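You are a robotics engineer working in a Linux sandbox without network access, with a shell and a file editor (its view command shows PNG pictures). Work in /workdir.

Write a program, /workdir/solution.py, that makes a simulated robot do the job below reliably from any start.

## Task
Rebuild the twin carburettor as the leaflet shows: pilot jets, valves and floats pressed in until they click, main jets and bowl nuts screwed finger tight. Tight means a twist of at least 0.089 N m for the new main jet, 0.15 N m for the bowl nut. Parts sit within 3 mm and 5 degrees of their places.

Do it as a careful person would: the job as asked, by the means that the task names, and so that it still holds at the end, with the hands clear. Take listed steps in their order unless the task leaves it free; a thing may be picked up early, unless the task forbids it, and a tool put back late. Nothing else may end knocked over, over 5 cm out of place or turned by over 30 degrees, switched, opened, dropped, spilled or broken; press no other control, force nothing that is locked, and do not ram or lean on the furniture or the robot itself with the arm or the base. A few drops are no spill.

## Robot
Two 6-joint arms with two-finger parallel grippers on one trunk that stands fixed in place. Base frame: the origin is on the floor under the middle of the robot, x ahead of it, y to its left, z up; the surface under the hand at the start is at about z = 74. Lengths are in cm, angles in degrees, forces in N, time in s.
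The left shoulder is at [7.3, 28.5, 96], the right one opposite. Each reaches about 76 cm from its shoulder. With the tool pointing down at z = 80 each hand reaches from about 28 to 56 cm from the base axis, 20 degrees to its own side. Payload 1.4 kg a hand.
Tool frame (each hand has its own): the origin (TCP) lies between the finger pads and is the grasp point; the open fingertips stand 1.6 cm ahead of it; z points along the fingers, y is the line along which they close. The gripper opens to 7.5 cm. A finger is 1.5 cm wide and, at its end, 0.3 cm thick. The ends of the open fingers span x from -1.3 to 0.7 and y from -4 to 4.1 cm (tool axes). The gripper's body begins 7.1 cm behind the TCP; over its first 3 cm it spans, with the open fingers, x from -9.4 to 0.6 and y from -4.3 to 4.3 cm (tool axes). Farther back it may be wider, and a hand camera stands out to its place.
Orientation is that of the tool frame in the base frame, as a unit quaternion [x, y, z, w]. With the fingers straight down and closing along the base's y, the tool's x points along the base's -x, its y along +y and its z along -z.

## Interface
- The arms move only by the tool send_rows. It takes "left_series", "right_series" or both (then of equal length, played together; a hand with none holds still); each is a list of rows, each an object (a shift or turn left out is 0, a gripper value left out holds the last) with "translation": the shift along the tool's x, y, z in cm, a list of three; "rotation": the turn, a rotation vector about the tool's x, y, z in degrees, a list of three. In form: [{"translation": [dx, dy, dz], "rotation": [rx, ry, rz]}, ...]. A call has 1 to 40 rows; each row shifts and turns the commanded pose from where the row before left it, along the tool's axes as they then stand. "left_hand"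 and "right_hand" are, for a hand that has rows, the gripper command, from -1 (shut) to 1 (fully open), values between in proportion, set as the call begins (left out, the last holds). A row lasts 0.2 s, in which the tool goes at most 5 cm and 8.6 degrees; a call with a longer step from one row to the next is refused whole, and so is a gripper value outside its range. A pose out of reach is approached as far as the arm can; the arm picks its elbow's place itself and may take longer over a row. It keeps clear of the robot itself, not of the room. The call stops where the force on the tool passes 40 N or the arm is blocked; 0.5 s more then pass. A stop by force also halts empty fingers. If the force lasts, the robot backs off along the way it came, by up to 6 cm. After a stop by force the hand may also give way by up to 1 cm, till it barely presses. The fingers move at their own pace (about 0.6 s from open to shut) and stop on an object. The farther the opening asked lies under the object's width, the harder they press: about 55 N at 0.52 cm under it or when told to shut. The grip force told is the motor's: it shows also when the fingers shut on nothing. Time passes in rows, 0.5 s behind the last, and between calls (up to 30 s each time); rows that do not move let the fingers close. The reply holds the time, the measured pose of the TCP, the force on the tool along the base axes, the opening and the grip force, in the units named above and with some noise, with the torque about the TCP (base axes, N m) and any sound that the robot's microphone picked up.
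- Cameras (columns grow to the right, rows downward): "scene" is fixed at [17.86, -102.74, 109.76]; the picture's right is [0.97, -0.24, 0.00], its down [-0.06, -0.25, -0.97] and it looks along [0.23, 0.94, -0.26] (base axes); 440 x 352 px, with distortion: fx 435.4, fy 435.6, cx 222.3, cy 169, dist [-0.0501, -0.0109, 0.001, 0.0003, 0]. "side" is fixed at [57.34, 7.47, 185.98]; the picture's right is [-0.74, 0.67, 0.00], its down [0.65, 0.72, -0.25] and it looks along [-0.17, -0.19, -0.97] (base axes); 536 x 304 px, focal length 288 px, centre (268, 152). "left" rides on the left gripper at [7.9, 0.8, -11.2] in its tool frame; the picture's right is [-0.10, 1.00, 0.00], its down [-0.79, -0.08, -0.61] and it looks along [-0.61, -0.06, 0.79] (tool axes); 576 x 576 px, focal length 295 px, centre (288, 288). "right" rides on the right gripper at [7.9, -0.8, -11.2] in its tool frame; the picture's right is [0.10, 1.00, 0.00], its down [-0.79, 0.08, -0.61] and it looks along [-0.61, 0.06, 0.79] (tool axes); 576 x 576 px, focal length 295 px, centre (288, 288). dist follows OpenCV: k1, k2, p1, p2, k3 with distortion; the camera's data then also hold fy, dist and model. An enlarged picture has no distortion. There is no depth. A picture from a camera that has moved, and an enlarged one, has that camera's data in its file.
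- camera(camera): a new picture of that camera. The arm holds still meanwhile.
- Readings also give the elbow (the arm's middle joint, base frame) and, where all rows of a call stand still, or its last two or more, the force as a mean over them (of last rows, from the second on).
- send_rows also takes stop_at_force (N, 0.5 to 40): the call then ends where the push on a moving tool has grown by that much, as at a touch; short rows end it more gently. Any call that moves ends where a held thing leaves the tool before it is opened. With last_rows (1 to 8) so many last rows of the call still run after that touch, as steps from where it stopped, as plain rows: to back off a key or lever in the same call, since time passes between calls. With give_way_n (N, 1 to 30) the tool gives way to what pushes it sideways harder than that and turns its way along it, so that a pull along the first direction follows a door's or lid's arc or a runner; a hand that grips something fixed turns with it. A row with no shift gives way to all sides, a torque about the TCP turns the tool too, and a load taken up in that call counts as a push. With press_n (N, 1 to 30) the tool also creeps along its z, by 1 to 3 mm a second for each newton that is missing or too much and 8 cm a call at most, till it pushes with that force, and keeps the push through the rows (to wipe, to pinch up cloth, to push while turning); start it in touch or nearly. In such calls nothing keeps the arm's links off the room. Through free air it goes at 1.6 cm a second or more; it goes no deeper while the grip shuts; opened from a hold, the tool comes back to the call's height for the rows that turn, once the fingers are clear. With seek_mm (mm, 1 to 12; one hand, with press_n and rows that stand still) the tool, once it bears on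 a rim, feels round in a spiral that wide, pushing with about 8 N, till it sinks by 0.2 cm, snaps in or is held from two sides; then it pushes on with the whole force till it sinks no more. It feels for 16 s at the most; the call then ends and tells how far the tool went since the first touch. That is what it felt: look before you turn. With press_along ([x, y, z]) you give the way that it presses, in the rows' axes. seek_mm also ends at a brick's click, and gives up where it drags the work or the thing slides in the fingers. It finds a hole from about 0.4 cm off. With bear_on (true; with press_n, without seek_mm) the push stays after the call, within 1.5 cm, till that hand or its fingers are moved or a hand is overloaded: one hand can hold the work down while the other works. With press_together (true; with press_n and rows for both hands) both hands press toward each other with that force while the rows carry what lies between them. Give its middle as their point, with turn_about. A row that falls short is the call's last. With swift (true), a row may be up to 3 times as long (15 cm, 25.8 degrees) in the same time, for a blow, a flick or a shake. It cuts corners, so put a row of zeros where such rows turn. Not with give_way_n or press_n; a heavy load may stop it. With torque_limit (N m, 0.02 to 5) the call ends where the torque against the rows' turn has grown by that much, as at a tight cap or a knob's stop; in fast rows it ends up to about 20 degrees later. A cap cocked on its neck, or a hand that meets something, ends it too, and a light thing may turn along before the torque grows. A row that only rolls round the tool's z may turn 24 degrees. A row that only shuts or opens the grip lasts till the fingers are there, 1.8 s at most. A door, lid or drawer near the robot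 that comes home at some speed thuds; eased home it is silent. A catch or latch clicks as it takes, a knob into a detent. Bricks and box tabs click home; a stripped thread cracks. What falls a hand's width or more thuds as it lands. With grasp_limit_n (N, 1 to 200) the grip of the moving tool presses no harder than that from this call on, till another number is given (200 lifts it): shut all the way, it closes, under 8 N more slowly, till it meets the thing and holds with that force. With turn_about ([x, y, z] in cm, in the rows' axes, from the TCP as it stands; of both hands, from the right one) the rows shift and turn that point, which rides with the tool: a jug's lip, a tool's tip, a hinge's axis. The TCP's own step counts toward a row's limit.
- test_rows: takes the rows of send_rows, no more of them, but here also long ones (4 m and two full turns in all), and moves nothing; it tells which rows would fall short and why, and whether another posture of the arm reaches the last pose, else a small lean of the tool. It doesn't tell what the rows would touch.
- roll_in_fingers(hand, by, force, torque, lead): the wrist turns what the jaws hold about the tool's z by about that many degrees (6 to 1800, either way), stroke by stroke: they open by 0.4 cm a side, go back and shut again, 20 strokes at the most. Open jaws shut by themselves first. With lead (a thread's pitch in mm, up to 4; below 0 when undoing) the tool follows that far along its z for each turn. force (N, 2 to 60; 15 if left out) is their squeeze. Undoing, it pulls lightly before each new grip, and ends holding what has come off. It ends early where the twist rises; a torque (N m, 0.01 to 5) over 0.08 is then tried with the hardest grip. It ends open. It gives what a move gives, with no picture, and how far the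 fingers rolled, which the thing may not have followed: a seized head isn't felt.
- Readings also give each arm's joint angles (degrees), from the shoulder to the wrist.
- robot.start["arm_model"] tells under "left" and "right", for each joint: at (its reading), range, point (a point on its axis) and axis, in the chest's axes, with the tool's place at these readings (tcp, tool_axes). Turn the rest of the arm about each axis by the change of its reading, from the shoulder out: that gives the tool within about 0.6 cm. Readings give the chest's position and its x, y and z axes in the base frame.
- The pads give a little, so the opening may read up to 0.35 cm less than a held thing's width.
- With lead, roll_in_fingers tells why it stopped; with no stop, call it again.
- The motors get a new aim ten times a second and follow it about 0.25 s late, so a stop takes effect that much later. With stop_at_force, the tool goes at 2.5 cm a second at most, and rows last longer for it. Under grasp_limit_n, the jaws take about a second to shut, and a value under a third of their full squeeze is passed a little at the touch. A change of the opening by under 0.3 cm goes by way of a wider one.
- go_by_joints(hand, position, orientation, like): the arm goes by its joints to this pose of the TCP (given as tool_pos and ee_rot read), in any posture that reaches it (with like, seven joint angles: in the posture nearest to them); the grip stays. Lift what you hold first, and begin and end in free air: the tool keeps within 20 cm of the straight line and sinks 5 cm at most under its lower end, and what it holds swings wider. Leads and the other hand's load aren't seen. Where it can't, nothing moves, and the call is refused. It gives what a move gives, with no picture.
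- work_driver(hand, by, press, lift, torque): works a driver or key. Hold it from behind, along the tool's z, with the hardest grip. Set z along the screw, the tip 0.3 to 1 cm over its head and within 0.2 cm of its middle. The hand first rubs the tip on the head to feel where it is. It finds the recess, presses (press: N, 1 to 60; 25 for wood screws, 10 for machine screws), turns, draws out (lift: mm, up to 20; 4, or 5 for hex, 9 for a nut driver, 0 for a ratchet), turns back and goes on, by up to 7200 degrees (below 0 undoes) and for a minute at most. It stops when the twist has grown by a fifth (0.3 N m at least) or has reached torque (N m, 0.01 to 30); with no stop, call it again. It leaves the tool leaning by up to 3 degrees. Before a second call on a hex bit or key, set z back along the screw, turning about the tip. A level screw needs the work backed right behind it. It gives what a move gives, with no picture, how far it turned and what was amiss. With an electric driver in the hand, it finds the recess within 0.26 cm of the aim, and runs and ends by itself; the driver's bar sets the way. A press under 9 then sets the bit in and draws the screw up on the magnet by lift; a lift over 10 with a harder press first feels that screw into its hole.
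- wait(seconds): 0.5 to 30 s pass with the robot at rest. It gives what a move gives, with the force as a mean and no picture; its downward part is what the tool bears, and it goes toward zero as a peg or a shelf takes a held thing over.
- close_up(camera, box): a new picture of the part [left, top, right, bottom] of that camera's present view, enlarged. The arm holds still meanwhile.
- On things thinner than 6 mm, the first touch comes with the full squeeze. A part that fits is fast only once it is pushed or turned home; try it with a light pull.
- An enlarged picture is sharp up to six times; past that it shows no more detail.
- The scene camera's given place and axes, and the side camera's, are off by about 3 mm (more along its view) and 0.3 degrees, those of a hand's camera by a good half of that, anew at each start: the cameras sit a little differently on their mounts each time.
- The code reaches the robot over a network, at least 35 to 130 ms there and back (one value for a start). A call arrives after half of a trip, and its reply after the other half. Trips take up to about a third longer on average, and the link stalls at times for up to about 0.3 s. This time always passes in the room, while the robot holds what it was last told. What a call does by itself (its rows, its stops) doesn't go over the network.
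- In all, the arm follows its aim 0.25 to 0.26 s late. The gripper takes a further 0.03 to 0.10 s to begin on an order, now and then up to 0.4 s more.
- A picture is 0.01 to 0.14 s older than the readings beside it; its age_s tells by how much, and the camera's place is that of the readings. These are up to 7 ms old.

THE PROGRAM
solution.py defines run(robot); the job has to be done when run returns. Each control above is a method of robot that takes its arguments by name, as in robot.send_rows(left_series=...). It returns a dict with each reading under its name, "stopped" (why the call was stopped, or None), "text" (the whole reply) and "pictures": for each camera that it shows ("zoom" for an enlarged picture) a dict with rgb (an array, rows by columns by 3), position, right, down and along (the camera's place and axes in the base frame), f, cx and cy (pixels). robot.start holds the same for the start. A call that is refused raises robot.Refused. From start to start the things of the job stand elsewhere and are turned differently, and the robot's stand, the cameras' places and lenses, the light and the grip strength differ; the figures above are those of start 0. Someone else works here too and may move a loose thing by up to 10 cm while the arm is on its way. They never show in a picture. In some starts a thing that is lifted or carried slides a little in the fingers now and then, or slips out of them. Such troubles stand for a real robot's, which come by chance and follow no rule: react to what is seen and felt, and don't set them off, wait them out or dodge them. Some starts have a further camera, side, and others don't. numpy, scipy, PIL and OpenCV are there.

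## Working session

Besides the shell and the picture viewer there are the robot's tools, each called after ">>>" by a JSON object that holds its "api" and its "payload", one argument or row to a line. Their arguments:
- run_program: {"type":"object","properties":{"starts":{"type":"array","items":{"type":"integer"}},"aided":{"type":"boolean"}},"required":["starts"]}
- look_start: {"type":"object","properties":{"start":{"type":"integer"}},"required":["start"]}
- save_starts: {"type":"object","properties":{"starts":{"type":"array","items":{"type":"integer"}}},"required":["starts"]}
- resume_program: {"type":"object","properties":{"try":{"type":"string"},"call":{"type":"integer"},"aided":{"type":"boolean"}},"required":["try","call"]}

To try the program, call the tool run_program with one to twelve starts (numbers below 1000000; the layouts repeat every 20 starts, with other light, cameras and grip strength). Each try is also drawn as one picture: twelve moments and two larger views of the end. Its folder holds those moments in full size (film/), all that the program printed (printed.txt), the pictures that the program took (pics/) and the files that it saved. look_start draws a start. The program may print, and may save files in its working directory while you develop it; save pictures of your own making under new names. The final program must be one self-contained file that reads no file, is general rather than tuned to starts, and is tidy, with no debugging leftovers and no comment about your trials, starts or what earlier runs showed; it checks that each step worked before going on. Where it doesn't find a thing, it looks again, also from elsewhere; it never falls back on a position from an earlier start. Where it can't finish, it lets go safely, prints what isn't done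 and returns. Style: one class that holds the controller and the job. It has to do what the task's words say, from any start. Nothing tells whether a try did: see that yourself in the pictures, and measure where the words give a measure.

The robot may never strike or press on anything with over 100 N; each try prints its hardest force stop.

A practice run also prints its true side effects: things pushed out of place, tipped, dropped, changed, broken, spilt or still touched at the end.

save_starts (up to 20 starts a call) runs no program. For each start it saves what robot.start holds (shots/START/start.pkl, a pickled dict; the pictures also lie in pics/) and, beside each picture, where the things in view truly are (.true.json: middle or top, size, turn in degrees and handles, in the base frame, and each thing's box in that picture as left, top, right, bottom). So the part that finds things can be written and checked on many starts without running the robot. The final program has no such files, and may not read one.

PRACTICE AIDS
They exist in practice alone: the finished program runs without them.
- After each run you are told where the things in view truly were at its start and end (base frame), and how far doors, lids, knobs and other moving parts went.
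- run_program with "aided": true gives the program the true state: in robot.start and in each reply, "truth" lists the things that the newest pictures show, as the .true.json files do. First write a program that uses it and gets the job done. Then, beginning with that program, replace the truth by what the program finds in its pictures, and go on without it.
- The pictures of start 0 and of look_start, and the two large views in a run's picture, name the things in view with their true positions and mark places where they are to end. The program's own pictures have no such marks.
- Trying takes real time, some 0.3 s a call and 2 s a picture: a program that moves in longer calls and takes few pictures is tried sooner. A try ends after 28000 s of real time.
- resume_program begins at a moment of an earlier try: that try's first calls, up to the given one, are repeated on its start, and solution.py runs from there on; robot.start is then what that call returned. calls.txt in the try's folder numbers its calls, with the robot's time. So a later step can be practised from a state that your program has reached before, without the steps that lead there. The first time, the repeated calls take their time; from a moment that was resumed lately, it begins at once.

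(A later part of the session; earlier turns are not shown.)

View /workdir/pics/m.jpg

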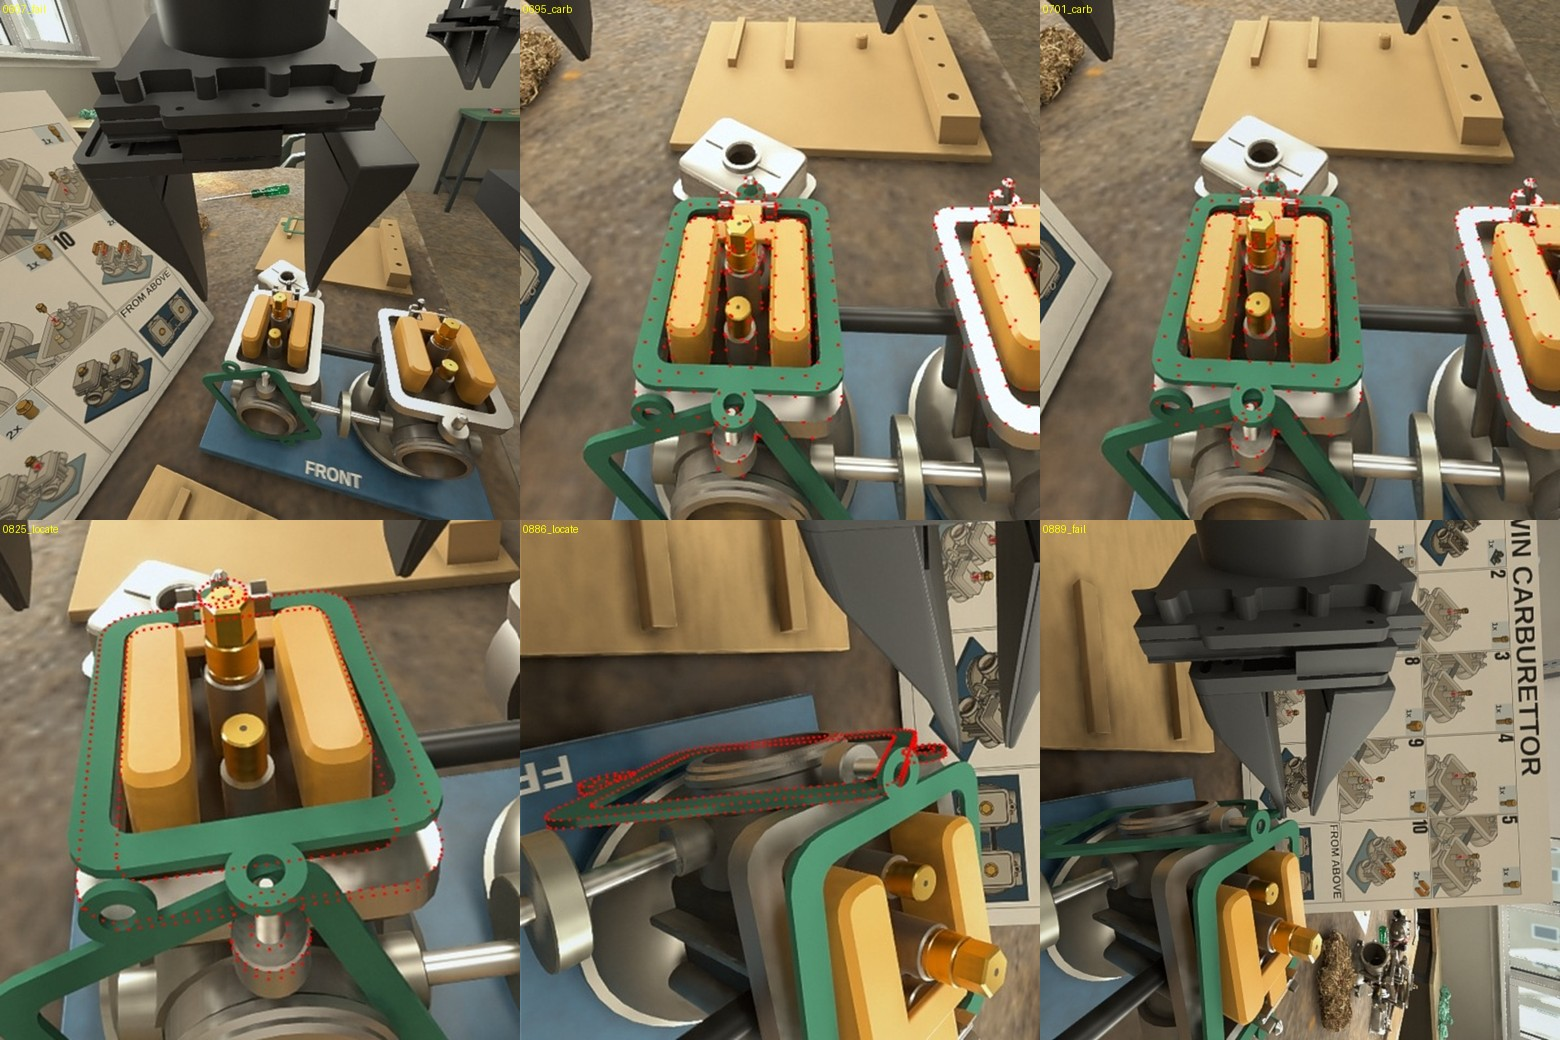

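```bash
cd /workdir && cat src/f_finding.py; sed -n 268,298p src/i_handling.py
```

```text
from e_calibration import *


# ---------------------------------------------------------------- finding things

MAP_CORNER, MAP_SIZE, MAP_CELL = np.array([15.0, -72.0]), (200, 480), 0.3
MAP_GRID = MAP_CORNER + MAP_CELL * np.dstack(np.meshgrid(*map(range, MAP_SIZE)))
WITHIN_REACH = np.minimum(*(length(MAP_GRID - base[:2]) for base in ARM_BASE.values())) < 65


def middle_of(thing):
    return apply(thing.pose, thing.kind.middle)


def surroundings(things, point, radius, berth=0.0):
    """The solids and surface points of the things within radius of the point, as one shape in the base frame.

    Small loose parts, which are easily knocked over, are grown by berth, and the large ones by a third of it.
    """
    def placed(thing):
        kind = thing.kind
        grown = berth * (kind.seat is not None and thing.chamber is None) / (1 if kind.lying else 3)
        return ((kind.shape.planes - [0, 0, 0, grown]) @ inverse(thing.pose), apply(thing.pose, kind.shape.middles),
                kind.shape.radii + grown, apply(thing.pose, kind.cloud + grown * unit(kind.cloud - kind.middle)))

    planes, middles, radii, cloud = map(np.concatenate, zip(*map(placed, things)))
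    near = length(middles - point) < radius + radii
    return Record(planes=planes[near].astype(np.float32), middles=middles[near], radii=radii[near],
                  cloud=cloud[length(cloud - point) < radius])


def screens_near(things, point):
    return [(surroundings(things, point, 14), np.eye(4), -0.03)]


def prepare(view):
    """Adds a view's layers: the pixels still open to explain, the map cells in range and where fine detail is thick."""
    view.open = np.pad(np.uint8(~covered(view, *view.screens[0][:2], 0.25))[4:-4, 4:-4], 4)
    rays = np.dstack([MAP_GRID, np.full(MAP_SIZE[::-1], BENCH + 5)]) - view.pose[:3, 3]
    view.near = np.uint8((rays @ view.pose[:3, 2] > 5) & (length(rays) < 58))
    fine = length(smoothed(view, 0) - cv2.GaussianBlur(smoothed(view, 0), (0, 0), 2)) ** 3
    view.detail, view.coarse = np.uint8(255 * fine / (fine + 0.05 ** 3)), smoothed(view, 1)
    view.cache.clear()


def explain(views, thing):
    """Takes a thing that has been found out of the views' open pixels; of a board, only its edges."""
    for view in views:
        if thing.kind is not TRAY:
            view.open[covered(view, thing.kind.shape, thing.pose, 0.1)] = 0
        seen = outline(thing.kind.shape, thing.pose, view, most=2000)
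        for pixel, along in zip(seen.pixels, seen.normals[:, ::-1] * [3, -3]):
            cv2.line(view.open, np.int32(pixel - along + 0.5), np.int32(pixel + along + 0.5), 0, 7)


def on_map(view, image, height):
    scale = len(image) / len(view.rgb)
    lens = Record(pose=view.pose, f=view.f * scale, centre=view.centre * scale)
    return from_above(lens, image, BENCH + height, MAP_CORNER, MAP_SIZE, MAP_CELL)


def mean_map(views, height, maps):
    """The mean of the views' maps, each counted where its pixels are open."""
    total, count = 0, 0.5
    for view, one in zip(views, maps):
        seen = np.float32(on_map(view, view.open, height) * view.near)
        total, count = total + seen * one, count + seen
    return total / count


def peaks(scores, apart, count):
    """Rows and columns of a map's highest peaks that lie at least apart (cm) from a higher one."""
    side = 2 * round(apart / MAP_CELL) + 1
    cells = np.argwhere((scores >= cv2.dilate(scores, np.ones((side, side)))) & (scores > 0))
    return [tuple(cell) for cell in cells[np.argsort(-scores[tuple(cells.T)])[:count]]]


def level_search(kind, stance, views, floors, area, count):
    """The poses, with that stance on one of the floors, at which the thing's level edges best suit the views."""
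    points, tangents = apply(stance, kind.shape.points), kind.shape.tangents @ stance[:3, :3].T
    level = kind.shape.sharp & (abs(tangents[:, 2]) < 0.05) & ((kind.shape.faces @ stance[2, :3]).max(1) > 0.4)
    level &= (points[:, 2] < 13) & ~hidden(kind.shape, stance, 200 * UP, points)
    points, tangents, heights = points[level], tangents[level], np.round(points[level, 2] / 0.4)
    common = [height for height in np.unique(heights) if np.mean(heights == height) > 0.1]
    yaws = np.arange(0, kind.period, math.degrees(1.5 * MAP_CELL / length(points[:, :2]).max()))
    best, poses = np.zeros(MAP_SIZE[::-1], np.float32), np.zeros((*MAP_SIZE[::-1], 2))
    for floor in floors:
        spectra = [fft2(mean_map(views, z, (edge_directions(on_map(view, view.coarse, z)) for view in views)))
                   for z in (floor + points[heights == height, 2].mean() for height in common)]
        for yaw in yaws:
            columns, rows = np.round(apply(turn("z", yaw), points)[:, :2] / MAP_CELL).astype(int).T
            wanted, product = -(apply(turn("z", yaw), tangents)[:, :2] @ [1, 1j]) ** 2, 0
            for height, spectrum in zip(common, spectra):
                pattern, own = np.zeros_like(spectrum), heights == height
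                pattern[rows[own], columns[own]] = wanted[own]
                product += spectrum * fft2(pattern).conj()
            scores = ifft2(product).real
            poses[scores > best] = floor, yaw
            best = np.maximum(best, scores)
    return [shift(*MAP_GRID[cell], BENCH + poses[cell][0]) @ turn("z", poses[cell][1]) @ stance
            for cell in peaks(best * area, 1.2, count)]


def cut_out(view, point, radius):
    reach = 1.3 * radius * view.f / max(5.0, apply(inverse(view.pose), point)[2])
    left, top = np.clip(project(view, point) - reach, 0, len(view.rgb) - 32).astype(int)
    right, bottom = np.maximum(project(view, point) + reach, 32).astype(int)
    return Record(**{**vars(view), "rgb": view.rgb[top:bottom, left:right], "centre": view.centre - [left, top],
                     "cache": {}})


def views_of(views, kind, pose, screens, count):
    """Cut-outs of the views that show most of the thing's outline from near by."""
    def worth(view):
        return outline(kind.shape, pose, view, [*screens, *view.screens], 60).length / length((view.pose - pose)[:3, 3])

    worths = np.array([worth(view) for view in views])
    return [cut_out(views[i], apply(pose, kind.middle), kind.size / 2 + 2.5)
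            for i in np.argsort(-worths)[:count] if worths[i] > 0.25 * worths.max()]


def sighting(kind, pose, views, screens, lean, reach):
    """The thing, fitted to the views from this pose; its proof is the share on edges, less where little shows."""
    found = fit(looks(kind, pose), pose, views, [0.6, 0.6, 0.3, lean, lean, 6 if kind.period else 0],
                np.geomspace(reach, 0.08, 5), screens, slack=0.06)
    enough = 0.01 if kind.seat is None else kind.size * (2.5 if lies(kind, pose) else 4)
    return Record(kind=kind, pose=squared(kind, found.pose), chamber=None, done=False,
                  proof=found.share * len(views) / (len(views) + 0.3) * min(1.0, found.length / enough))


def find_large(kind, views, things):
    """Sightings of a thing that has long level edges. Only its hinge tells which way up a float is."""
    loose, found = kind.seat is not None, []
    area = MAP_GRID[..., 0] > max(thing.pose[0, 3] for thing in things) if kind is LEAFLET else WITHIN_REACH
    poses = level_search(kind, np.eye(4), views, (0, 0.8, 1.8) if loose else (0,), area, 6 if loose else 3)
    poses += level_search(kind, upturned(kind), views, (0, 0.8, 1.8), area, 3) if loose else []
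    for pose in poses:
        screens = screens_near(things, pose[:3, 3])
        shown = views_of(views, kind, pose, screens, 5)
        for yaw, reach in itertools.product(range(0, kind.period, 180), (0.4, 0.9)):
            one = sighting(kind, pose @ turn("z", yaw), shown, screens, 8 if loose else 0.3, reach)
            if kind is FLOAT:
                hinge = fit(FLOAT_HINGE, one.pose, shown, [0] * 6, (0.12, 0.08), [(kind.shape, one.pose, -0.03)], slack=0.06)
                one.proof = min(one.proof, hinge.share + 0.15)
            found.append(one)
    return found


def small_spots(views, count):
    """Points where all views show sharp detail that nothing found accounts for, with how far they stand out."""
    heights = (0.6, 1.4, 2.2, 3.0, 3.9, 5.5)
    details = [np.log1p(cv2.GaussianBlur(cv2.pyrDown(np.float32(view.detail * view.open)), (0, 0), 3) / 5)
               for view in views]
    maps = np.array([mean_map(views, z, (on_map(view, detail, z) for view, detail in zip(views, details)))
                     for z in heights])
    scores = (maps.max(0) - 0.5 * cv2.GaussianBlur(maps.mean(0), (0, 0), 2 / MAP_CELL)) * WITHIN_REACH
    return [(np.r_[MAP_GRID[cell], BENCH + heights[maps[:, cell[0], cell[1]].argmax()]], scores[cell])
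            for cell in peaks(scores, 0.9, count)]


def floor_at(things, point):
    """The height of the bench, a board, its rack, the carburettor's base plate or a chamber under the point."""
    return BENCH + max([0.0] + [height for thing in things for height in thing.kind.floors
                                if BENCH + height < point[2] + 5
                                and clearance(thing.kind.shape, thing.pose, [[*point[:2], BENCH + height - 0.3]]) < 0])


def resting_poses(kind, spot, things, standing):
    """The ways in which a small part may stand at the spot, or else lie or stand on its head there."""
    facets = [turn("z", yaw) for yaw in range(0, kind.period or 1, 20)]
    floors = {floor_at(things, point) for point in spot + circle(0.7, 0, 4)}
    if not standing:
        facets = [upturned(kind) @ facet for facet in facets]
        facets += [turn("z", yaw) @ side @ turn("z", 30) for yaw in range(0, 360, 10) for side in on_its_side(kind)]
    elif any(thing.kind is TRAY and length(apply(thing.pose, kind.hole)[:2] - spot[:2]) < 1 for thing in things if kind.hole):
        floors = {BENCH + RACK - kind.entry}
    poses = [shift(*spot[:2], floor) @ facet for floor in floors for facet in facets]
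    return [pose for pose in poses if -1.1 < spot[2] - apply(pose, kind.middle)[2] < 0.9 + abs(pose[2, 2]) * kind.middle[2]]


def vote(kind, pose, moves, views, screens):
    """The pose, shifted by that one of the moves with which it suits all the views best, after its score."""
    middle, total = apply(pose, kind.middle), np.zeros(len(moves))
    for view in views:
        if seen := agreement(looks(kind, pose), pose, view, length(moves).max() + 0.06, 0.08, screens):
            steps = (project(view, middle + moves) - project(view, middle)) / seen.scale + seen.steps
            total += cv2.remap(seen.scores.copy(), steps[None].astype(np.float32), None, cv2.INTER_LINEAR)[0]
    return total.max() / len(views), shift(*moves[total.argmax()]) @ pose


def find_small(spot, views, things, standing):
    """Sightings at the spot of the small parts that are still missing."""
    screens, found = screens_near(things, spot), []
    shown = views_of(views, VALVE, shift(*spot - VALVE.middle), screens, 4)
    moves = np.mgrid[-1.3:1.35:0.07, -1.3:1.35:0.07, :1].reshape(3, -1).T
    for kind in (kind for kind in missing(things) if kind.lying and shown):
        votes = [vote(kind, pose, moves, shown, screens) for pose in resting_poses(kind, spot, things, standing)]
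        found += [sighting(kind, pose, shown, screens, 10 if lies(kind, pose) else 0.5, 0.25)
                  for score, pose in sorted(votes, key=lambda item: -item[0])[:1 if standing else 4] if score > 0.15]
    return found


def find_again(part, view, radius, screens):
    """The fit of a resting part to an enlarged view, within radius of where it is thought to be."""
    kind, middle = part.kind, shift(*middle_of(part))
    if lies(kind, part.pose):
        lean = min((lean for _, lean in kind.lying), key=lambda lean: abs(lean - angle(UP, part.pose[:3, 2])))
        flat = middle @ turn("z", heading(part.pose[:3, 2])) @ turn("y", lean) @ shift(*-kind.middle)
        poses = [spun(pose, middle, yaw) for pose in (flat, part.pose) for yaw in (0, -4, 4, -8, 8)]
        spread = [0.08, 0.3, 0.3, 3, 2, 15]
    else:
        lean = 0.5 if kind.lying and abs(part.pose[2, 2]) > 0.995 else 5
        poses, spread = [aimed(part.pose, UP * part.pose[2, 2]) if lean < 1 else part.pose], [0.3, 0.3, 0.15, lean, lean, 6]
    poses = [pose @ turn("z", twist) for pose in poses for twist in twists_of(kind)]
    return match(looks(kind, part.pose), poses, view, radius, spread[:5] + [spread[5] if kind.period else 0], screens)


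def spread_out(kind, pose, view, screens):
    """How much of the picture a thing's outline runs through; edges that fall together there count once."""
    pixels = outline(kind.shape, pose, view, [*screens, *view.screens]).pixels
    cell = 0.04 * kind.size * view.f / apply(inverse(view.pose) @ pose, kind.middle)[2]
    return len(np.unique(np.round(pixels / cell) @ [1, 1j]))


def find_held(part, view, radius, screens):
    """The fit of a held part that may have slid between the pads by up to radius (cm), and swung about them."""
    def slipped(pose, slide, depth, swing):
        pivot = view.tool @ shift(*PAD)
        return shift(*slide * across + depth * np.cross(across, aside)) @ pivot @ turn("y", swing) @ inverse(pivot) @ pose

    def fit_from(pose, reach=3):
        found = fit(kind.shape, pose, [view], [0.2, 0.2, 0.2, 1.5, 1.5, 3 if kind.period else 0],
                    np.geomspace(reach, 0.5, 4) * kind.shape.spacing, screens)
        found.share *= min(1.0, spread_out(kind, found.pose, view, screens) / enough)
        return found

    def best(fits, count):
        return sorted(fits, key=lambda found: -found.share)[:count]

    kind, aside, expected, chance = part.kind, view.tool[:3, 1], view.tool @ part.grip, np.random.default_rng(0)
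    across = unit(np.cross(aside, apply(expected, kind.middle) - view.pose[:3, 3]))
    enough = 0.9 * spread_out(kind, expected, view, screens)
    unmoved, = best([fit_from(expected @ turn("z", twist), reach) for twist in twists_of(kind) for reach in (2.5, 5)], 1)
    if unmoved.share > 0.62:
        return unmoved
    moves = np.mgrid[-radius:radius:0.05, -0.2:0.21:0.05].reshape(2, -1).T @ [across, aside]
    swings, depths = int(4 * radius + 1), int(min(radius, kind.size / 5) / 0.6)
    fits = [fit_from(max((vote(kind, slipped(expected, 0, depth / 2, 6 * swing) @ turn("z", twist), moves, [view], screens)
                          for twist in twists_of(kind)), key=lambda item: item[0])[1])
            for swing in range(-swings, swings + 1) for depth in range(-depths, depths + 1)]
    for count in (6, 3, 2, 1):
        fits += [fit_from(slipped(one.pose, *step))
                 for one in best(fits, count) for step in [(0, 0, 0), *chance.normal(0, [0.1, 0.3, 3], (3, 3))]]
    return max(unmoved, *best(fits, 1), key=lambda found: found.share * (1.15 if found is unmoved else 1))


def in_sight(kind, pose, view, screens):
    """Whether enough of a thing with this pose would show in the view to tell if it is there."""
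    return view is not None and outline(kind.shape, pose, view, [*screens, *view.screens], 60).length > 2 * kind.size


def proved(kind, found, view):
    """Whether a fit has enough of the thing's outline on edges, and a gasket's colour."""
    return (found.share * min(1.0, found.length / (2 * kind.size)) > 0.4
            and (kind is not GASKET or shows_green(view, found.pose)))


def colours(view, points):
    return cv2.remap(view.rgb, project(view, points)[None].astype(np.float32), None, cv2.INTER_LINEAR)[0].astype(float)


def shows_ring(view, pose):
    """Whether the black sealing ring of a valve with this pose is to be seen."""
    def brightness(radius, z):
        points = apply(pose, circle(radius, z))
        return colours(view, points[np.argsort(length(points - view.pose[:3, 3]))[:11]]).mean(1)

    ring = min((brightness(0.415, z) for z in (0.38, 0.46, 0.54)), key=np.sum)
    return np.mean(ring < 0.65 * np.minimum(brightness(0.4, 0.2), brightness(0.5, 1.2))) > 0.6


def is_green(rgb):
    return (rgb[..., 1] > 1.2 * rgb[..., 0] + 3) & (rgb[..., 1] > rgb[..., 2])


def shows_green(view, pose):
    """Whether the colour of a gasket with this pose is to be seen; its edges are those of the bare rim."""
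    return is_green(colours(view, apply(pose, rounded(2.95, 3.85, 0.72, 0.2)))).mean() > 0.25


def green_frame(spot, views):
    """The pose near the spot at which the views show a gasket's frame green and its hole not, after how well they do."""
    ring = np.vstack([np.linspace(a, b, 6, False) for a, b in itertools.pairwise(rounded(2.9, 3.8, 0, 0.1)[[3, 0, 1, 2, 3]])])
    marks, signs = np.vstack([ring, 0.65 * ring]), np.repeat([1, -1], len(ring)) / len(ring) / len(views)
    chance, states = np.random.default_rng(0), np.tile([*spot, 0, 0, 0], (150, 1))
    for spread in (2, *np.geomspace(0.7, 0.06, 14)):
        states = np.repeat(states, 20, axis=0) + chance.normal(0, spread, (20 * len(states), 6)) * [1, 1, 0.7, 15, 15, 25]
        turns = Rotation.from_euler("XYZ", states[:, 3:], degrees=True).as_matrix()
        points, scores = marks @ turns.transpose(0, 2, 1) + states[:, None, :3], 0
        for view in views:
            blur = (0.15 + 0.3 * spread) * view.f / length(spot - view.pose[:3, 3])
            pixels = project(view, points.reshape(-1, 3)).reshape(len(states), -1, 2).astype(np.float32)
            green = cv2.GaussianBlur(np.float32(is_green(view.rgb)), (0, 0), blur)
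            scores += cv2.remap(green, pixels, None, cv2.INTER_LINEAR) @ signs
        states = states[np.argsort(-scores)[:50]]
    pose = shift(*states[0, :3]) @ turn("x", states[0, 3]) @ turn("y", states[0, 4]) @ turn("z", states[0, 5])
    return scores.max(), pose if pose[2, 2] > 0 else pose @ upturned(GASKET)


def find_gaskets(views, things):
    """Sightings of gaskets, however they lean, at the places that the views agree to be green."""
    greens, heights, found = [np.uint8(is_green(view.rgb)) for view in views], np.arange(0.1, 15, 0.6), []
    lit = [Record(**{**vars(view), "open": view.open | green}) for view, green in zip(views, greens)]
    votes = np.array([cv2.GaussianBlur(mean_map(lit, z, (on_map(view, green, z) for view, green in zip(views, greens))) ** 8,
                                       (0, 0), 3 / MAP_CELL) for z in heights])
    for row, column in peaks(votes.sum(0) * WITHIN_REACH, 4, 5):
        pose = shift(*MAP_GRID[row, column], BENCH + 0.5 + heights[votes[:, row, column].argmax()])
        screens, best = screens_near(things, pose[:3, 3]), 0
        for depth in (0, 2.5, -2.5):
            if (best > 0.2 or not depth) and (shown := views_of(views, GASKET, pose, screens, 6)):
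                score, frame = green_frame(pose[:3, 3] + depth * unit((pose - shown[0].pose)[:3, 3]), shown)
                found += [sighting(GASKET, frame, shown, screens, 8, 0.4)] if score > 0.25 else []
                best, pose = (score, frame) if score > best else (best, pose)
    return found


def find_closely(spot, views, things):
    """Sightings at the spot in enlarged views; each view is matched by itself, as their aims differ a little."""
    found = [one for view in views for standing in (True, False) for one in find_small(spot, [view], things, standing)]
    found = [one for one in sorted(found, key=lambda one: -one.proof)[:6] if one.proof > 0.25]
    found += [Record(**{**vars(one), "pose": spun(one.pose, shift(*middle_of(one)), 180)})
              for one in found if lies(one.kind, one.pose)]
    for one in found:
        fits = [find_again(one, view, 0.9, screens_near(things, spot)) for view in views]
        apart = length(apply(fits[0].pose, one.kind.middle) - apply(fits[-1].pose, one.kind.middle))
        one.proof = (sum(f.share * f.length for f in fits) / max(sum(f.length for f in fits), 4 * one.kind.size)
                     - 0.2 * np.clip(apart - 0.4, 0, 0.5))
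        one.pose = squared(one.kind, max(fits, key=lambda f: f.share * f.length).pose)
        if one.kind is VALVE:
            one.proof += 0.1 if any(shows_ring(view, f.pose) for view, f in zip(views, fits)) else -0.06
    return found


def missing(things):
    counts = [(CARB, 1), (TRAY, 2), (LEAFLET, 1), *((kind, 2) for kind in reversed(LEAFLET_ORDER))]
    return [kind for kind, count in counts if sum(thing.kind is kind for thing in things) < count]


def vacant(things, point, margin):
    return clearance(surroundings(things, point, 1), np.eye(4), [point]) > margin


def admit(sightings, views, things, least):
    """Adds to the things the best of the sightings that are proved, still missing and not inside something else."""
    for new in sorted(sightings, key=lambda thing: -thing.proof):
        kind = new.kind
        double = any(thing.kind is kind and length(middle_of(thing) - middle_of(new)) < kind.size / 4
                     for thing in things)
        inside = kind.lying and not vacant(things, apply(new.pose, kind.holds[0].point), 0.1)
        if new.proof > least and not double and not inside and any(one is kind for one in missing(things)):
            things.append(new)
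            explain(views, new)


def find_things(views, things):
    """Adds what the views show to the things; gives the spots that deserve a closer look, the likeliest first."""
    for thing in things:
        explain(views, thing)
    for kind in missing(things):
        if not kind.lying:
            admit(find_gaskets(views, things) if kind is GASKET else find_large(kind, views, things), views, things, 0.42)
    spots, doubts = small_spots(views, 60), []
    for spot, _ in spots:
        spot[2] += np.clip(floor_at(things, spot) + 0.6 - spot[2], 0, 0.8)
    admit([found for spot, _ in spots for found in find_small(spot, views, things, True)], views, things, 0.5)
    for spot, score in spots:
        if vacant(things, spot, 0.15):
            found = find_small(spot, views, things, True) + find_small(spot, views, things, False)
            remote = max(0, min(length(middle_of(thing) - spot) for thing in things if thing.kind is not LEAFLET) - 15)
            doubts += [(score + 2.5 * max(thing.proof for thing in found) - remote / 20, spot)] if found else []
    return [spot for _, spot in sorted(doubts, key=lambda item: -item[0])]
        pins = arm.held.kind.pins
        return float((apply(arm.tool @ arm.held.grip, pins) - apply(pose, pins))[:, 2].mean())

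    def lower(self, arm, pose, height, most):
        """Lowers the held part step by step, bearing down with at most that many N; tells whether it got that low."""
        force = 0
        while (left := self.height_over(arm, pose)) > height and force <= most and not self.clicked:
            self.send(arm, [self.over(arm, pose, max(left - 0.45, height - 0.2))], pace=0.2, rest=1, load=force)
            self.trace("lower", force, self.rel(arm, pose))
            if self.height_over(arm, pose) > left - 0.15:
                force += 1.7
        return left <= height or self.clicked

    def put_down(self, arm, pose, by_feel=False):
        part, self.clicks[self.step] = arm.held, False
        if not by_feel:
            self.settle(arm, self.over(arm, pose, 0.6), 0.15)
        self.lower(arm, pose, -3 if by_feel else -1.2, 2)
        self.send(arm, [arm.tool], pace=0.6)
        self.let_go(arm, 0.8, 3)
        if self.locate(arm, part, 1.2) is False:
            self.lose(part, "did not stay where it was put")

    def slide_away(self, board, part):
        """Takes the board by its rack, and slides it a little away from a part that no grip gets at."""
        move = best_slide(self.things, board, part)
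        station = rest_station(self.arms.values(), self.others(board), TRAY, board.pose)
        way = cheapest_way(station)
        if way.cost == math.inf or self.board_slid:
            self.lose(part, "cannot be brought to its seat")
        arm = self.use(way.arm.hand)
```

```bash
cd /workdir && cat src/g_planning.py src/h_control.py
```

```text
from f_finding import *


# ---------------------------------------------------------------- planning

def room(scene, arm, tool, opening, stroke=0, floor=BENCH):
    """The least distance between the scene, its floor included, and the hand, whose fingers close by stroke."""
    least, wrist = math.inf, joint_frames(arm.hand, backward(arm.hand, tool))[3] @ shift(*LINKS[4][0])
    hand = hand_shape(round(opening, 1), round(stroke, 2))
    for shape, cloud, pose in ((hand, hand.cloud, tool), (WRIST.shape, WRIST.cloud, wrist)):
        points = apply(pose, cloud)
        lowest = points[:, 2].min()
        least = min(least, lowest - floor, clearance(scene, np.eye(4), points),
                    clearance(shape, pose, scene.cloud[scene.cloud[:, 2] > lowest - 1.5], 1.5))
    return least


def cramp(arm, tool, opening):
    """How near (cm) the hand is to being kept off the robot's stand; the robot judges that by its raw readings."""
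    read = forward(arm.hand, read_joints(arm.hand, arm.trim, tool))
    return 1.5 - room(surroundings([OWN_STAND], read[:3, 3], 25), arm, read, opening, floor=0)


def within_reach(hand, tool):
    """The joint angles for this pose, held a little inside their ranges."""
    return np.clip(backward(hand, tool), JOINT_RANGE[:, 0] + 0.1, JOINT_RANGE[:, 1] - 0.1)


def marks_of(arm):
    """The points (tool axes) by which the hand is aimed: the pins of the part that it holds, or else the pads."""
    return apply(arm.held.grip, arm.held.kind.pins) if arm.held else PAD[None]


def eased(arm, tool):
    """The pose, leant outward about the hand's marks as far as it takes to keep the elbow off its full stretch."""
    pivot = shift(*apply(tool, marks_of(arm).mean(0))) @ turn("z", heading(tool[:3, 3] - ARM_BASE[arm.hand]))
    poses = (pivot @ turn("y", -degrees) @ inverse(pivot) @ tool for degrees in np.arange(0, 8, 0.2))
    return next((pose for pose in poses if read_joints(arm.hand, arm.trim, pose)[2] > math.radians(-56)), tool)


def strain(arm, tool, lift):
    """How awkward it is for the arm to stand at this pose and lift (cm) over it; infinite out of reach."""
    if length(tool[:3, 3] - ARM_BASE[arm.hand]) > 72:
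        return math.inf
    joints = read_joints(arm.hand, arm.trim, tool)
    margin = min(joint_margin(joints), (math.degrees(joints[2]) + 63) / 2.5)
    if margin > 2 and lift:
        above = read_joints(arm.hand, arm.trim, raised(tool, lift))
        margin = min(margin, joint_margin(np.r_[above[:2], joints[2], above[3:]]))
    if margin < (0.5 if arm.held else 2):
        return math.inf
    return 8 / min(margin, 16) + 2 * max(0.0, abs(joints[4]) - 0.7) + 2 * max(0.0, abs(joints[0]) - 1.0)


def tips_over(tool, level):
    return raised(tool, max(0.0, level - apply(tool, TIP)[:, 2].min()))


def hold_pose(kind, hold, yaw, pitch):
    """The tool in the part's axes."""
    tool = turn("z", yaw) @ shift(*hold.point) @ hold.turn @ pointing(0, pitch) @ shift(*-PAD)
    return tips_over(tool, kind.ledge) if hold.point[2] > kind.ledge and hold.turn[2, 2] == 1 else tool


@functools.lru_cache(maxsize=None)
def grips_for(name):
    """The ways in which the fingers can hold a part without touching the rest of it."""
    kind = next(kind for kind in (*LEAFLET_ORDER, TRAY) if kind.name == name)
    holds = [(hold, 0) for hold in kind.holds] + [(hold, 6 - 3.5 * hold.turn[2, 2]) for hold in kind.makeshifts]
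    pitches = [pitch for pitch in range(-180, 180, 5) if pitch % 10 == 0 or 30 < abs(pitch) < 150]
    pitches += [-25, -15, -5, 5, 15, 22.5, 25, 27.5] if kind is VALVE else []
    grips = [Record(tool=hold_pose(kind, hold, 0, pitch), pivot=shift(*hold.point), width=hold.width, cost=cost)
             for hold, cost in holds for pitch in pitches]
    return [grip for grip in grips
            if clearance(hand_shape(round(grip.width + 0.1, 1)), grip.tool, kind.shape.points) > 0
            and clearance(hand_shape(round(grip.width + 1.4, 1), 1.1), grip.tool, kind.shape.points) > 0.09]


def approaches(kind, pose, skewed):
    """The turns of a grip round the part, each with its cost. A skewed one leaves it to the fingers to set it square."""
    period = 180 if lies(kind, pose) else kind.period
    skews = (0, -15, 15) if skewed and kind.lying else (0,)
    askew = [(turn("z", roll) @ turn("x", slant), 7 * bool(roll) + 7 * bool(slant))
             for roll in (skews if period else (0,)) for slant in (skews if lies(kind, pose) else (0,))]
    return [(turn("z", yaw), *skew) for yaw in range(0, 360, period or 10) for skew in askew]


def make_station(arms, things, kind, pose, grips, skewed=False, **traits):
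    """A place where a part is taken or left, with the ways in which each hand may reach it with each grip.

    traits: how high the hand comes and leaves over it (lift), how much wider (spare) and narrower (pinch) than
    the part the fingers may be there, the least room that they may have, the cost of not seeing the place from
    over it (blind), and the lean of the tool that counts as awkward.
    """
    ways, turns = {}, approaches(kind, pose, skewed)
    turns += [(yaw @ turn("z", 5), *rest) for yaw, *rest in turns if len(grips) == 1 and len(turns) == 36]
    floor = apply(pose, kind.cloud)[:, 2].min() if lies(kind, pose) else floor_at(things, pose[:3, 3])
    level = [(number, grip) for number, grip in enumerate(grips) if abs(pose[2] @ grip.tool[:, 1]) < 0.8]
    for (number, grip), (yaw, skew, toll) in itertools.product(level, turns):
        tool = pose @ yaw @ (grip.pivot @ skew @ inverse(grip.pivot) @ grip.tool if toll else grip.tool)
        lean = math.degrees(math.atan2(-tool[2, 0], -tool[2, 2]))
        if -58 < lean < min(73, 4.2 * traits["lean"]):
            width, cost = grip.width + 0.2 * bool(toll), grip.cost + toll + ((lean - 8) / traits["lean"]) ** 2
            under = floor_at(things, apply(tool, PAD)) if kind is GASKET else floor
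            tool = tips_over(tool, under + 0.12 + bool(toll) * abs(tool[2, 1]) * width / 2)
            for arm in arms:
                ways.setdefault((arm.hand, number), []).append(
                    Record(arm=arm, tool=tool, grip=grip, width=width, cost=cost, strain=None, room=None))
    bounds = {key: min(way.cost for way in ways[key]) for key in ways}
    scene = surroundings(things, pose[:3, 3], 28, 0.3)
    return Record(kind=kind, pose=pose, ways=ways, bounds=bounds, scene=scene, **traits)


def present_grip(held):
    return held and [Record(tool=inverse(held.grip), width=held.width, cost=0)]


def rest_station(arms, things, kind, pose, held=None, skewed=False):
    return make_station(arms, things, kind, pose, present_grip(held) or grips_for(kind.name), skewed,
                        lift=2.5 if kind.lying else 3.2, spare=0.3 if kind.lying else 0.6, pinch=0.25, least=-0.15, blind=30, lean=22)


def seat_station(arms, things, kind, pose, held=None):
    grips = present_grip(held) or [grip for grip in grips_for(kind.name) if grip.cost == 0]
    return make_station(arms, things, kind, pose, grips, spare=0.2, pinch=0.05, least=-kind.graze[bool(held)], blind=1.5, lean=20 - kind.push / 3,
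                        lift=max(kind.entry + 1.2, (3 if kind.lying else 4.1) - kind.seat[2, 3]))


def room_at(station, way, tool):
    return room(station.scene, way.arm, tool, way.width + station.spare, station.spare + station.pinch)


def best_way(station, key):
    """The cheapest of a station's ways for one hand and grip; strain and room are counted in as they are needed."""
    while True:
        way = min(station.ways.get(key, ()), key=lambda way: way.cost, default=Record(cost=math.inf))
        if way.cost == math.inf or way.room is not None:
            station.bounds[key] = way.cost
            return way
        if way.strain is None:
            plumb = abs(way.tool[:2, 2] @ unit(way.tool[:2, 3] - ARM_BASE[key[0]][:2])) < 0.1
            way.strain = strain(way.arm, way.tool, station.lift) + 0.6 * plumb
            way.cost += way.strain + 5 * sum(alike(tool, way.tool, 4, 12) for tool in way.arm.mishaps)
            way.cost += 1.0 if way.arm.held and not alike(way.arm.tool, way.tool, math.inf, 11) else 0
            continue
        above = raised(way.tool, station.lift)
        way.room = room_at(station, way, way.tool)
        if way.room > station.least:
            way.room = min(way.room, room_at(station, way, above))
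        blind = sum(share * hidden(station.scene, np.eye(4), apply(tool, EYE), apply(way.tool, [PAD]))[0]
                    for tool, share in ((above, 1), (way.tool, 0.1)))
        way.cost += station.blind * blind + (3 * cramp(way.arm, way.tool, way.width + 1) if way.tool[0, 3] < 30 else 0)
        way.cost += 0.8 / (way.room - station.least + 0.05) if way.room > station.least else math.inf


def cheapest_way(station):
    return min((best_way(station, key) for key in station.ways), key=lambda way: way.cost, default=Record(cost=math.inf))


def free_opening(station, way):
    """The widest opening at which the fingers keep about as clear of other things as of the part."""
    least = min(0.0, way.room) - 0.02
    spares = (spare for spare in (1.4, 1.1, 0.8, 0.55) if room(station.scene, way.arm, way.tool, way.width + 1.6 * spare) > least)
    return min(7.5, way.width + next(spares, station.spare))


def best_carry(start, end, limit):
    """The cheapest grip, if under the limit, with which one hand takes a part at one station to the other."""
    best, bounds = None, ((bound + end.bounds.get(key, limit), key) for key, bound in start.bounds.items() if bound < limit)
    for bound, key in sorted(bounds):
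        if bound < limit:
            take = best_way(start, key)
            if take.cost < limit and take.cost + (leave := best_way(end, key)).cost < limit:
                limit = take.cost + leave.cost
                best = Record(cost=limit, hand=key[0], start=start, end=end, take=take, leave=leave)
    return best


def free_poses(kind, things, lying):
    """Poses on, beside or between the boards in which the part can be set down clear of all else."""
    def clear(cloud):
        return clearance(scene, np.eye(4), np.maximum(cloud, cloud.min(0) + 0.7 * UP)) > 0.6

    scene = surroundings(things, BENCH * UP, 120)
    boards = [thing.pose for thing in things if thing.kind is TRAY]
    spots = [apply(board, (side * x, y, 0)) for board in boards for side in SIDES
             for x, y in ((4.4, -9.6), (13.5, -9), (13.5, -2), (2, -4.5), (5, -0.5), (5, 6))]
    spots += [share * apply(boards[0], (0, y, 0)) + (1 - share) * apply(boards[-1], (0, y, 0))
              for share in (0.4, 0.5, 0.6) for y in (-9, -3) if len(boards) > 1]
    turns = [turn("z", yaw) for yaw in range(0, kind.period or 1, 30 if kind.period < 360 else 45)]
    sides = on_its_side(kind)[:1] + [tipped(kind, degrees) for degrees in kind.tips]
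    turns += [turn("z", yaw) @ side for yaw in range(0, 360, 45) for side in sides if lying]
    poses = [board @ shift(5, 5.8, 1.8) for board in boards if kind is GASKET]
    for spot in spots:
        floor = floor_at(things, spot)
        poses += [shift(*spot[:2], floor) @ one for one in turns if floor < BENCH + 1 or kind.lying and not lies(kind, one)]
    return [pose for pose in poses if clear(apply(pose, kind.cloud))]


def relay_stations(arms, things, kind, pose):
    """The stations at which a part is left and taken anew; left at a slant, it falls onto its foot in between."""
    station = rest_station(arms, things, kind, pose)
    fallen = raised(aimed(pose, UP), floor_at(things, pose[:3, 3]) - pose[2, 3])
    return station, rest_station(arms, things, kind, fallen) if 0.4 < pose[2, 2] < 0.9 else station


def best_chain(arms, things, part, seat, relays):
    """The cheapest carries that bring a part to its seat; at a relay between two it is set down and taken anew."""
    kind, toll = part.kind, 7
    start, end = rest_station(arms, things, kind, part.pose, skewed=True), seat_station(arms, things, kind, seat)
    best, chains, stops = Record(cost=150, carries=[]), [Record(cost=0, carries=[], end=start)], None
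    for done in range(relays + 1):
        for chain in chains:
            if carry := best_carry(chain.end, end, best.cost - chain.cost):
                best = Record(cost=chain.cost + carry.cost, carries=chain.carries + [carry])
        if best.cost < (done + 2) * toll or done == relays:
            break
        stops = stops or [relay_stations(arms, things, kind, pose)
                          for pose in free_poses(kind, things, part.pose[2, 2] < 0.7)]
        starts, chains = sorted(chains, key=lambda chain: chain.cost)[:40], []
        for stop, onward in stops:
            limit, cheapest = best.cost - 3, []
            for chain in starts:
                if carry := best_carry(chain.end, stop, limit - chain.cost - toll):
                    limit = chain.cost + toll + carry.cost
                    cheapest = [Record(cost=limit, carries=chain.carries + [carry], end=onward)]
            chains += cheapest
    return best


def best_refuge(arm, things):
    """The station and the way by which a hand most easily gets rid of what it holds; at a pinch, as it hangs."""
    def underside(pose):
        return np.r_[apply(pose, kind.middle)[:2], apply(pose, kind.cloud)[:, 2].min()]

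    def as_it_hangs(pose):
        hanging = pointing(heading(pose[:3, 3] - ARM_BASE[arm.hand]), 15) @ arm.held.grip
        return shift(*underside(pose) - underside(hanging)) @ hanging

    kind = arm.held.kind
    poses = free_poses(kind, things, True)
    for choice in (poses, map(as_it_hangs, poses)):
        stations = (rest_station([arm], things, kind, pose, arm.held) for pose in choice)
        if options := [(one, way) for one in stations if (way := best_way(one, (arm.hand, 0))).cost < math.inf]:
            return min(options, key=lambda option: option[1].cost)
    raise RuntimeError(f"there is no place for the {kind.name}")


def find_obstacle(arms, things, part, seat):
    """The board or loose part without which the part could be brought to its seat, or else the nearest loose one."""
    def distance(thing):
        return clearance(thing.kind.shape, thing.pose, [middle_of(part) + UP], 8)

    def in_the_way(thing):
        return best_chain(arms, [other for other in things if other is not thing], part, seat, 2).carries

    near = sorted((thing for thing in things if thing.kind.holds and thing.chamber is None and distance(thing) < 8
                   and floor_at([thing], middle_of(part)) == BENCH), key=distance)
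    return next(itertools.chain(filter(in_the_way, near), (thing for thing in near if thing.kind is not TRAY)), None)


def best_removal(arms, things, obstacle, point):
    """The cheapest carry, if any, that takes a loose part well away from the point."""
    start, best = rest_station(arms, things, obstacle.kind, obstacle.pose), None
    for pose in free_poses(obstacle.kind, things, obstacle.pose[2, 2] < 0.7):
        if length(pose[:3, 3] - point) > 8 + obstacle.kind.size / 2:
            best = best_carry(start, rest_station(arms, things, obstacle.kind, pose), best.cost if best else 60) or best
    return best


def best_slide(things, board, part):
    """The move of 3.3 cm that takes the board farthest from the part and bumps nothing."""
    def worth(move):
        pose = shift(*move) @ board.pose
        return clearance(TRAY.shape, pose, [middle_of(part) + 1.5 * UP], 6) + 5 * clearance(TRAY.shape, pose, beside, 0.2)

    beside = np.vstack([apply(thing.pose, thing.kind.cloud) for thing in things
                        if floor_at([board], middle_of(thing)) == BENCH])
    return max(circle(3.3, 0, 8) @ board.pose[:3, :3].T * [1, 1, 0], key=worth)


def best_vantage(arms, things, point, turned):
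    """A hand and a pose from which its camera sees the point from near by, turned about that much to one side."""
    scene, options = surroundings(things, point, 30), []
    for arm, yaw, pitch, back in itertools.product(arms, range(-75, 76, 15), (0, 15, 30, 45), (9, 14, 20)):
        tool = shift(*point) @ pointing(heading(point - ARM_BASE[arm.hand]) + yaw, pitch) @ shift(-2, 0, -back)
        options.append((strain(arm, tool, 0) + abs(yaw - turned) / 20 + abs(pitch - 15) / 15 + back / 4, arm, tool))
    for cost, arm, tool in sorted(options, key=lambda option: option[0]):
        if cost < math.inf and room(scene, arm, tool, 7.5, 6) > 1.4 and not hidden(scene, np.eye(4), apply(tool, EYE), point + circle(0.45, 0, 6)).any():
            return Record(hand=arm.hand, tool=tool)
    return None


def route(arm, goal, things, opening):
    """Tool poses that lead to the goal, as low as the things on the way allow."""
    start = arm.tool
    scene = surroundings(things, (start[:3, 3] + goal[:3, 3]) / 2, length(start[:3, 3] - goal[:3, 3]) / 2 + 25)
    best = -math.inf, None
    for height in (0, 84, 89, 93, 97, 101, 105):
        knots = [within_reach(arm.hand, raised(end, height - end[2, 3])) for end in (start, goal) if end[2, 3] < height]
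        knots = [backward(arm.hand, start), *knots, backward(arm.hand, goal)]
        poses = [forward(arm.hand, joints) for a, b in zip(knots, knots[1:])
                 for joints in np.linspace(a, b, 2 + int(np.max(np.degrees(abs(b - a)) / [4, 5, 5, 7, 7, 8])))[1:]]
        worst = 0.0
        for pose in poses[:-1]:
            gap = room(scene, arm, pose, opening)
            if arm.held:
                load = apply(pose @ arm.held.grip, arm.held.kind.cloud[::3])
                gap = min(gap, clearance(scene, np.eye(4), load), load[:, 2].min() - BENCH)
            worst = min(worst, gap - min(1.4, *(0.3 * length(pose[:3, 3] - end[:3, 3]) for end in (start, goal))))
            if worst <= best[0]:
                break
        else:
            best = worst, poses
        if worst == 0:
            break
    return best[1]


def spin_range(arm, tool, about, way, scene, opening):
    """How far (degrees) the tool can be spun that way round."""
    least = min(0.0, room(scene, arm, tool, opening) - 0.1)
    for degrees in range(5, 200, 5):
        pose = spun(tool, about, way * degrees)
        if strain(arm, pose, 0.5) > 2.2 or degrees % 15 == 0 and room(scene, arm, pose, opening) < least:
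            return degrees - 5
    return degrees


def best_strokes(arms, things, kind, pose):
    """The hand and the pose from which it can give a screwed part its longest strokes."""
    scene, best = surroundings(things, pose[:3, 3], 25), Record(worth=-math.inf, hand=None)
    for arm, pitch in itertools.product(arms, range(0, 55, 5)):
        outward = heading(pose[:3, 3] - ARM_BASE[arm.hand]) - heading(pose[:3, 0])
        tool = pose @ hold_pose(kind, kind.holds[0], outward, pitch)
        if strain(arm, tool, 2) < 2.2 and room(scene, arm, tool, kind.holds[0].width + 1.4) > -0.05:
            back, forth = (spin_range(arm, tool, pose, way, scene, kind.holds[0].width + 1.4) for way in (1, -1))
            worth = min(back + forth, (back + forth) // 60 * 60 + 15, 195) - 1.5 * pitch
            if back + forth >= 60 and worth > best.worth:
                best = Record(worth=worth, hand=arm.hand, tool=spun(tool, pose, back - (back + outward) % 60),
                              span=back + forth, pitch=pitch)
    return best
from g_planning import *


# ---------------------------------------------------------------- the robot and the job

# How far (cm) the arm gives for each N that it bears down, without showing it in its readings.
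GIVE = 0.025

# Poses of the left tool as x, y, z, yaw and pitch; the right one mirrors them.
PARKED = (22, 45, 100, 43, 5)
OUTLOOKS = ((26, 42, 100, 0, 0), (38, 44, 103, 10, 22), (41, 38, 100, -75, 20), (40, 26, 101, 75, 25),
            (40, 17, 104, -10, 27), (42, 5, 102, -75, 25), (27, 12, 100, 0, 0), (33, 14, 97, -110, 0))


class Rebuilder:
    """Drives the two arms and does the job. A step that does not work out raises RuntimeError."""

    def __init__(self, robot):
        self.robot, self.reading = robot, robot.start
        self.arms = {hand: Record(hand=hand, trim=np.zeros(len(TRIM_SPREAD)), swing=0.0, joints=None, command=None,
                                  lag=np.zeros(6), held=None, mishaps=[]) for hand in HANDS}
        self.things, self.carb, self.outdated = [OWN_STAND], None, True
        self.step, self.clicks = None, {}
        self.chance, self.inspected, self.board_slid = np.random.default_rng(0), [], False
        self.note(robot.start)
        for arm in self.arms.values():
            arm.mount = arm.given_mount = inverse(arm.read) @ camera_pose(robot.start["pictures"][arm.hand])

    # ------------------------------------------------------------ moving

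    @property
    def clicked(self):
        """Whether the part of the present step has been heard to click in, and not to pop out again."""
        return self.clicks.get(self.step, False)

    def note(self, reading):
        self.reading = reading
        for sound in re.findall("snap|click|pop", " ".join(re.findall("(?m)^heard.*", reading.get("text", "")))):
            self.clicks[self.step] = sound != "pop"
        for hand, arm in self.arms.items():
            arm.read = shift(*reading[hand + "_tool_pos"])
            arm.read[:3, :3] = Rotation.from_quat(reading[hand + "_ee_rot"]).as_matrix()
            joints = backward(hand, arm.read)
            if arm.joints is not None:
                arm.swing = float(np.clip(arm.swing + math.degrees(joints[0] - arm.joints[0]) / 0.105, -1, 1))
            arm.joints, arm.opening = joints, reading[hand + "_opening"]
            arm.tool = true_tool(hand, arm.trim, joints, arm.swing)

    def send(self, arm, poses, opening=None, pace=4.0, rest=0, load=0, **options):
        """Leads the tool through these true poses, by at most pace (cm) a row, and then rests for some rows.

        load: the push (N) with which the pads are to bear down there; the soft joints are wound up by that much.
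        Tells whether it got through; a stop is a failure, except at a torque limit or a part that has clicked home.
        """
        steps, command = [], arm.joints if arm.command is None else arm.command
        last = forward(arm.hand, command + arm.lag)
        for pose in poses:
            before, command = command, read_joints(arm.hand, arm.trim, eased(arm, pose), arm.swing)
            if load:
                command += load_torques(arm.hand, backward(arm.hand, pose), apply(pose, PAD), -load * UP) / JOINT_STIFFNESS
            arm.lag = dragged(arm.lag, command, 3 * (command - before))
            aim = forward(arm.hand, command + arm.lag)
            whole = offset(last, aim)
            for between in blend(last, aim, max(1, math.ceil(max(length(whole[:3]) / pace, length(whole[3:]) / 8.4)))):
                steps.append(offset(last, between))
                last = between
        if poses:
            arm.command = command if load else None
        rows = [{"translation": step[:3].tolist(), "rotation": step[3:].tolist()}
                for step in steps + [np.zeros(6)] * rest]
        if opening is not None:
            options[arm.hand + "_hand"] = min(1.0, opening / 3.75 - 1)
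        for first in range(0, len(rows), 40):
            self.note(self.robot.send_rows(**{arm.hand + "_series": rows[first:first + 40]}, **options))
            if why := self.reading["stopped"]:
                arm.command, arm.lag = None, np.zeros(6)
                if "torque grew" in why or load and self.clicked and "blocked" in why:
                    return False
                raise RuntimeError(why)
        arm.lag = dragged(arm.lag, command, 0.4 * (command - arm.joints))
        return True

    def swing_to(self, arm, pose, **options):
        start, end = backward(arm.hand, arm.tool), backward(arm.hand, pose)
        count = 1 + int(np.degrees(abs(end - start).max()) / 5)
        return self.send(arm, [forward(arm.hand, joints) for joints in np.linspace(start, end, count + 1)[1:]], **options)

    # ------------------------------------------------------------ seeing

    def picture(self, arm, box):
        taken = self.robot.close_up(camera=arm.hand, box=box)["pictures"]["zoom"]
        view = Record(hand=arm.hand, rgb=np.asarray(taken["rgb"], np.uint8), f=taken["f"], cache={}, swing=arm.swing,
                      centre=np.array([taken["cx"], taken["cy"]]) - 0.5, opening=arm.opening,
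                      joints=backward(arm.hand, camera_pose(taken) @ inverse(arm.given_mount)))
        return self.placed(view)

    def placed(self, view):
        """Gives the view the camera's true pose, as far as it is known, and the hand as a screen before it."""
        arm = self.arms[view.hand]
        view.tool = true_tool(arm.hand, arm.trim, view.joints, view.swing)
        view.pose = true_camera(view, arm.trim, arm.mount)
        view.screens = [(hand_shape(round(view.opening, 1)), view.tool, 0.05)]
        return view

    def look(self, arm, point, width):
        """An enlarged picture about width (cm) across around the point, or None where that is out of sight."""
        lens = self.robot.start["pictures"][arm.hand]
        local, size = apply(inverse(arm.tool @ arm.mount), point), len(lens["rgb"])
        middle = size / 2 + lens["f"] * local[:2] / max(local[2], 1.0)
        if middle.min() < 0 or middle.max() > size:
            return None
        side = int(np.clip(width * lens["f"] * length(local) / local[2] ** 2, size / 6, size))
        left, top = (int(value) for value in np.clip(middle - side / 2, 0, size - side))
        return self.picture(arm, [left, top, left + side, top + side])

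    def find_mounts(self, views):
        """Shifts each camera on its hand until the open fingertips are seen where they are."""
        for arm in self.arms.values():
            shifts, tips = [], fingertips(arm.opening)
            own = [self.placed(view) for view in views if view.hand == arm.hand]
            for pair in zip(own[0:10:2], own[1:10:2]):
                pair = [Record(**{**vars(view), "pose": inverse(view.tool) @ view.pose, "screens": [], "cache": {}})
                        for view in pair]
                shifts.append(fit(tips, np.eye(4), pair, [0.2] * 3 + [0] * 3, (0.5, 0.4, 0.3, 0.2, 0.1, 0.05)).pose[:3, 3])
            arm.mount = shift(*-np.median(shifts, axis=0)) @ arm.mount

    def survey(self, scatter):
        """Pictures of the whole bench from both hands, taken from poses that stray by scatter (0 to 1)."""
        views = []
        for arm in self.arms.values():
            self.swing_to(arm, self.outlook(arm, *PARKED), opening=7.5)
        for arm in self.arms.values():
            for outlook in OUTLOOKS:
                pose = self.outlook(arm, *outlook + scatter * self.chance.uniform(-1, 1, 5) * [0, 4, 0, 15, 0])
                self.swing_to(arm, forward(arm.hand, within_reach(arm.hand, pose)) if scatter else pose, rest=3)
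                views += [self.picture(arm, [left, 0, left + 300, 300]) for left in (0, 276)]
            self.swing_to(arm, self.outlook(arm, *PARKED))
        return views

    def calibrate(self, views):
        """Finds the joints' offsets and the cameras' true places, and corrects the views by them."""
        self.find_mounts(views)
        matches = bench_matches(views)
        if len(matches) < 60:
            raise RuntimeError("the bench shows too little pattern to calibrate the arms")
        trims = solve_trims(views, matches, {hand: arm.mount for hand, arm in self.arms.items()})
        for hand, arm in self.arms.items():
            arm.trim = trims[hand]
        self.find_mounts(views)
        self.note(self.reading)
        for view in views:
            self.placed(view)

    @staticmethod
    def outlook(arm, x, y, z, yaw, pitch):
        side = 1 if arm.hand == "left" else -1
        return shift(x, side * y, z) @ pointing(side * yaw, pitch)
```

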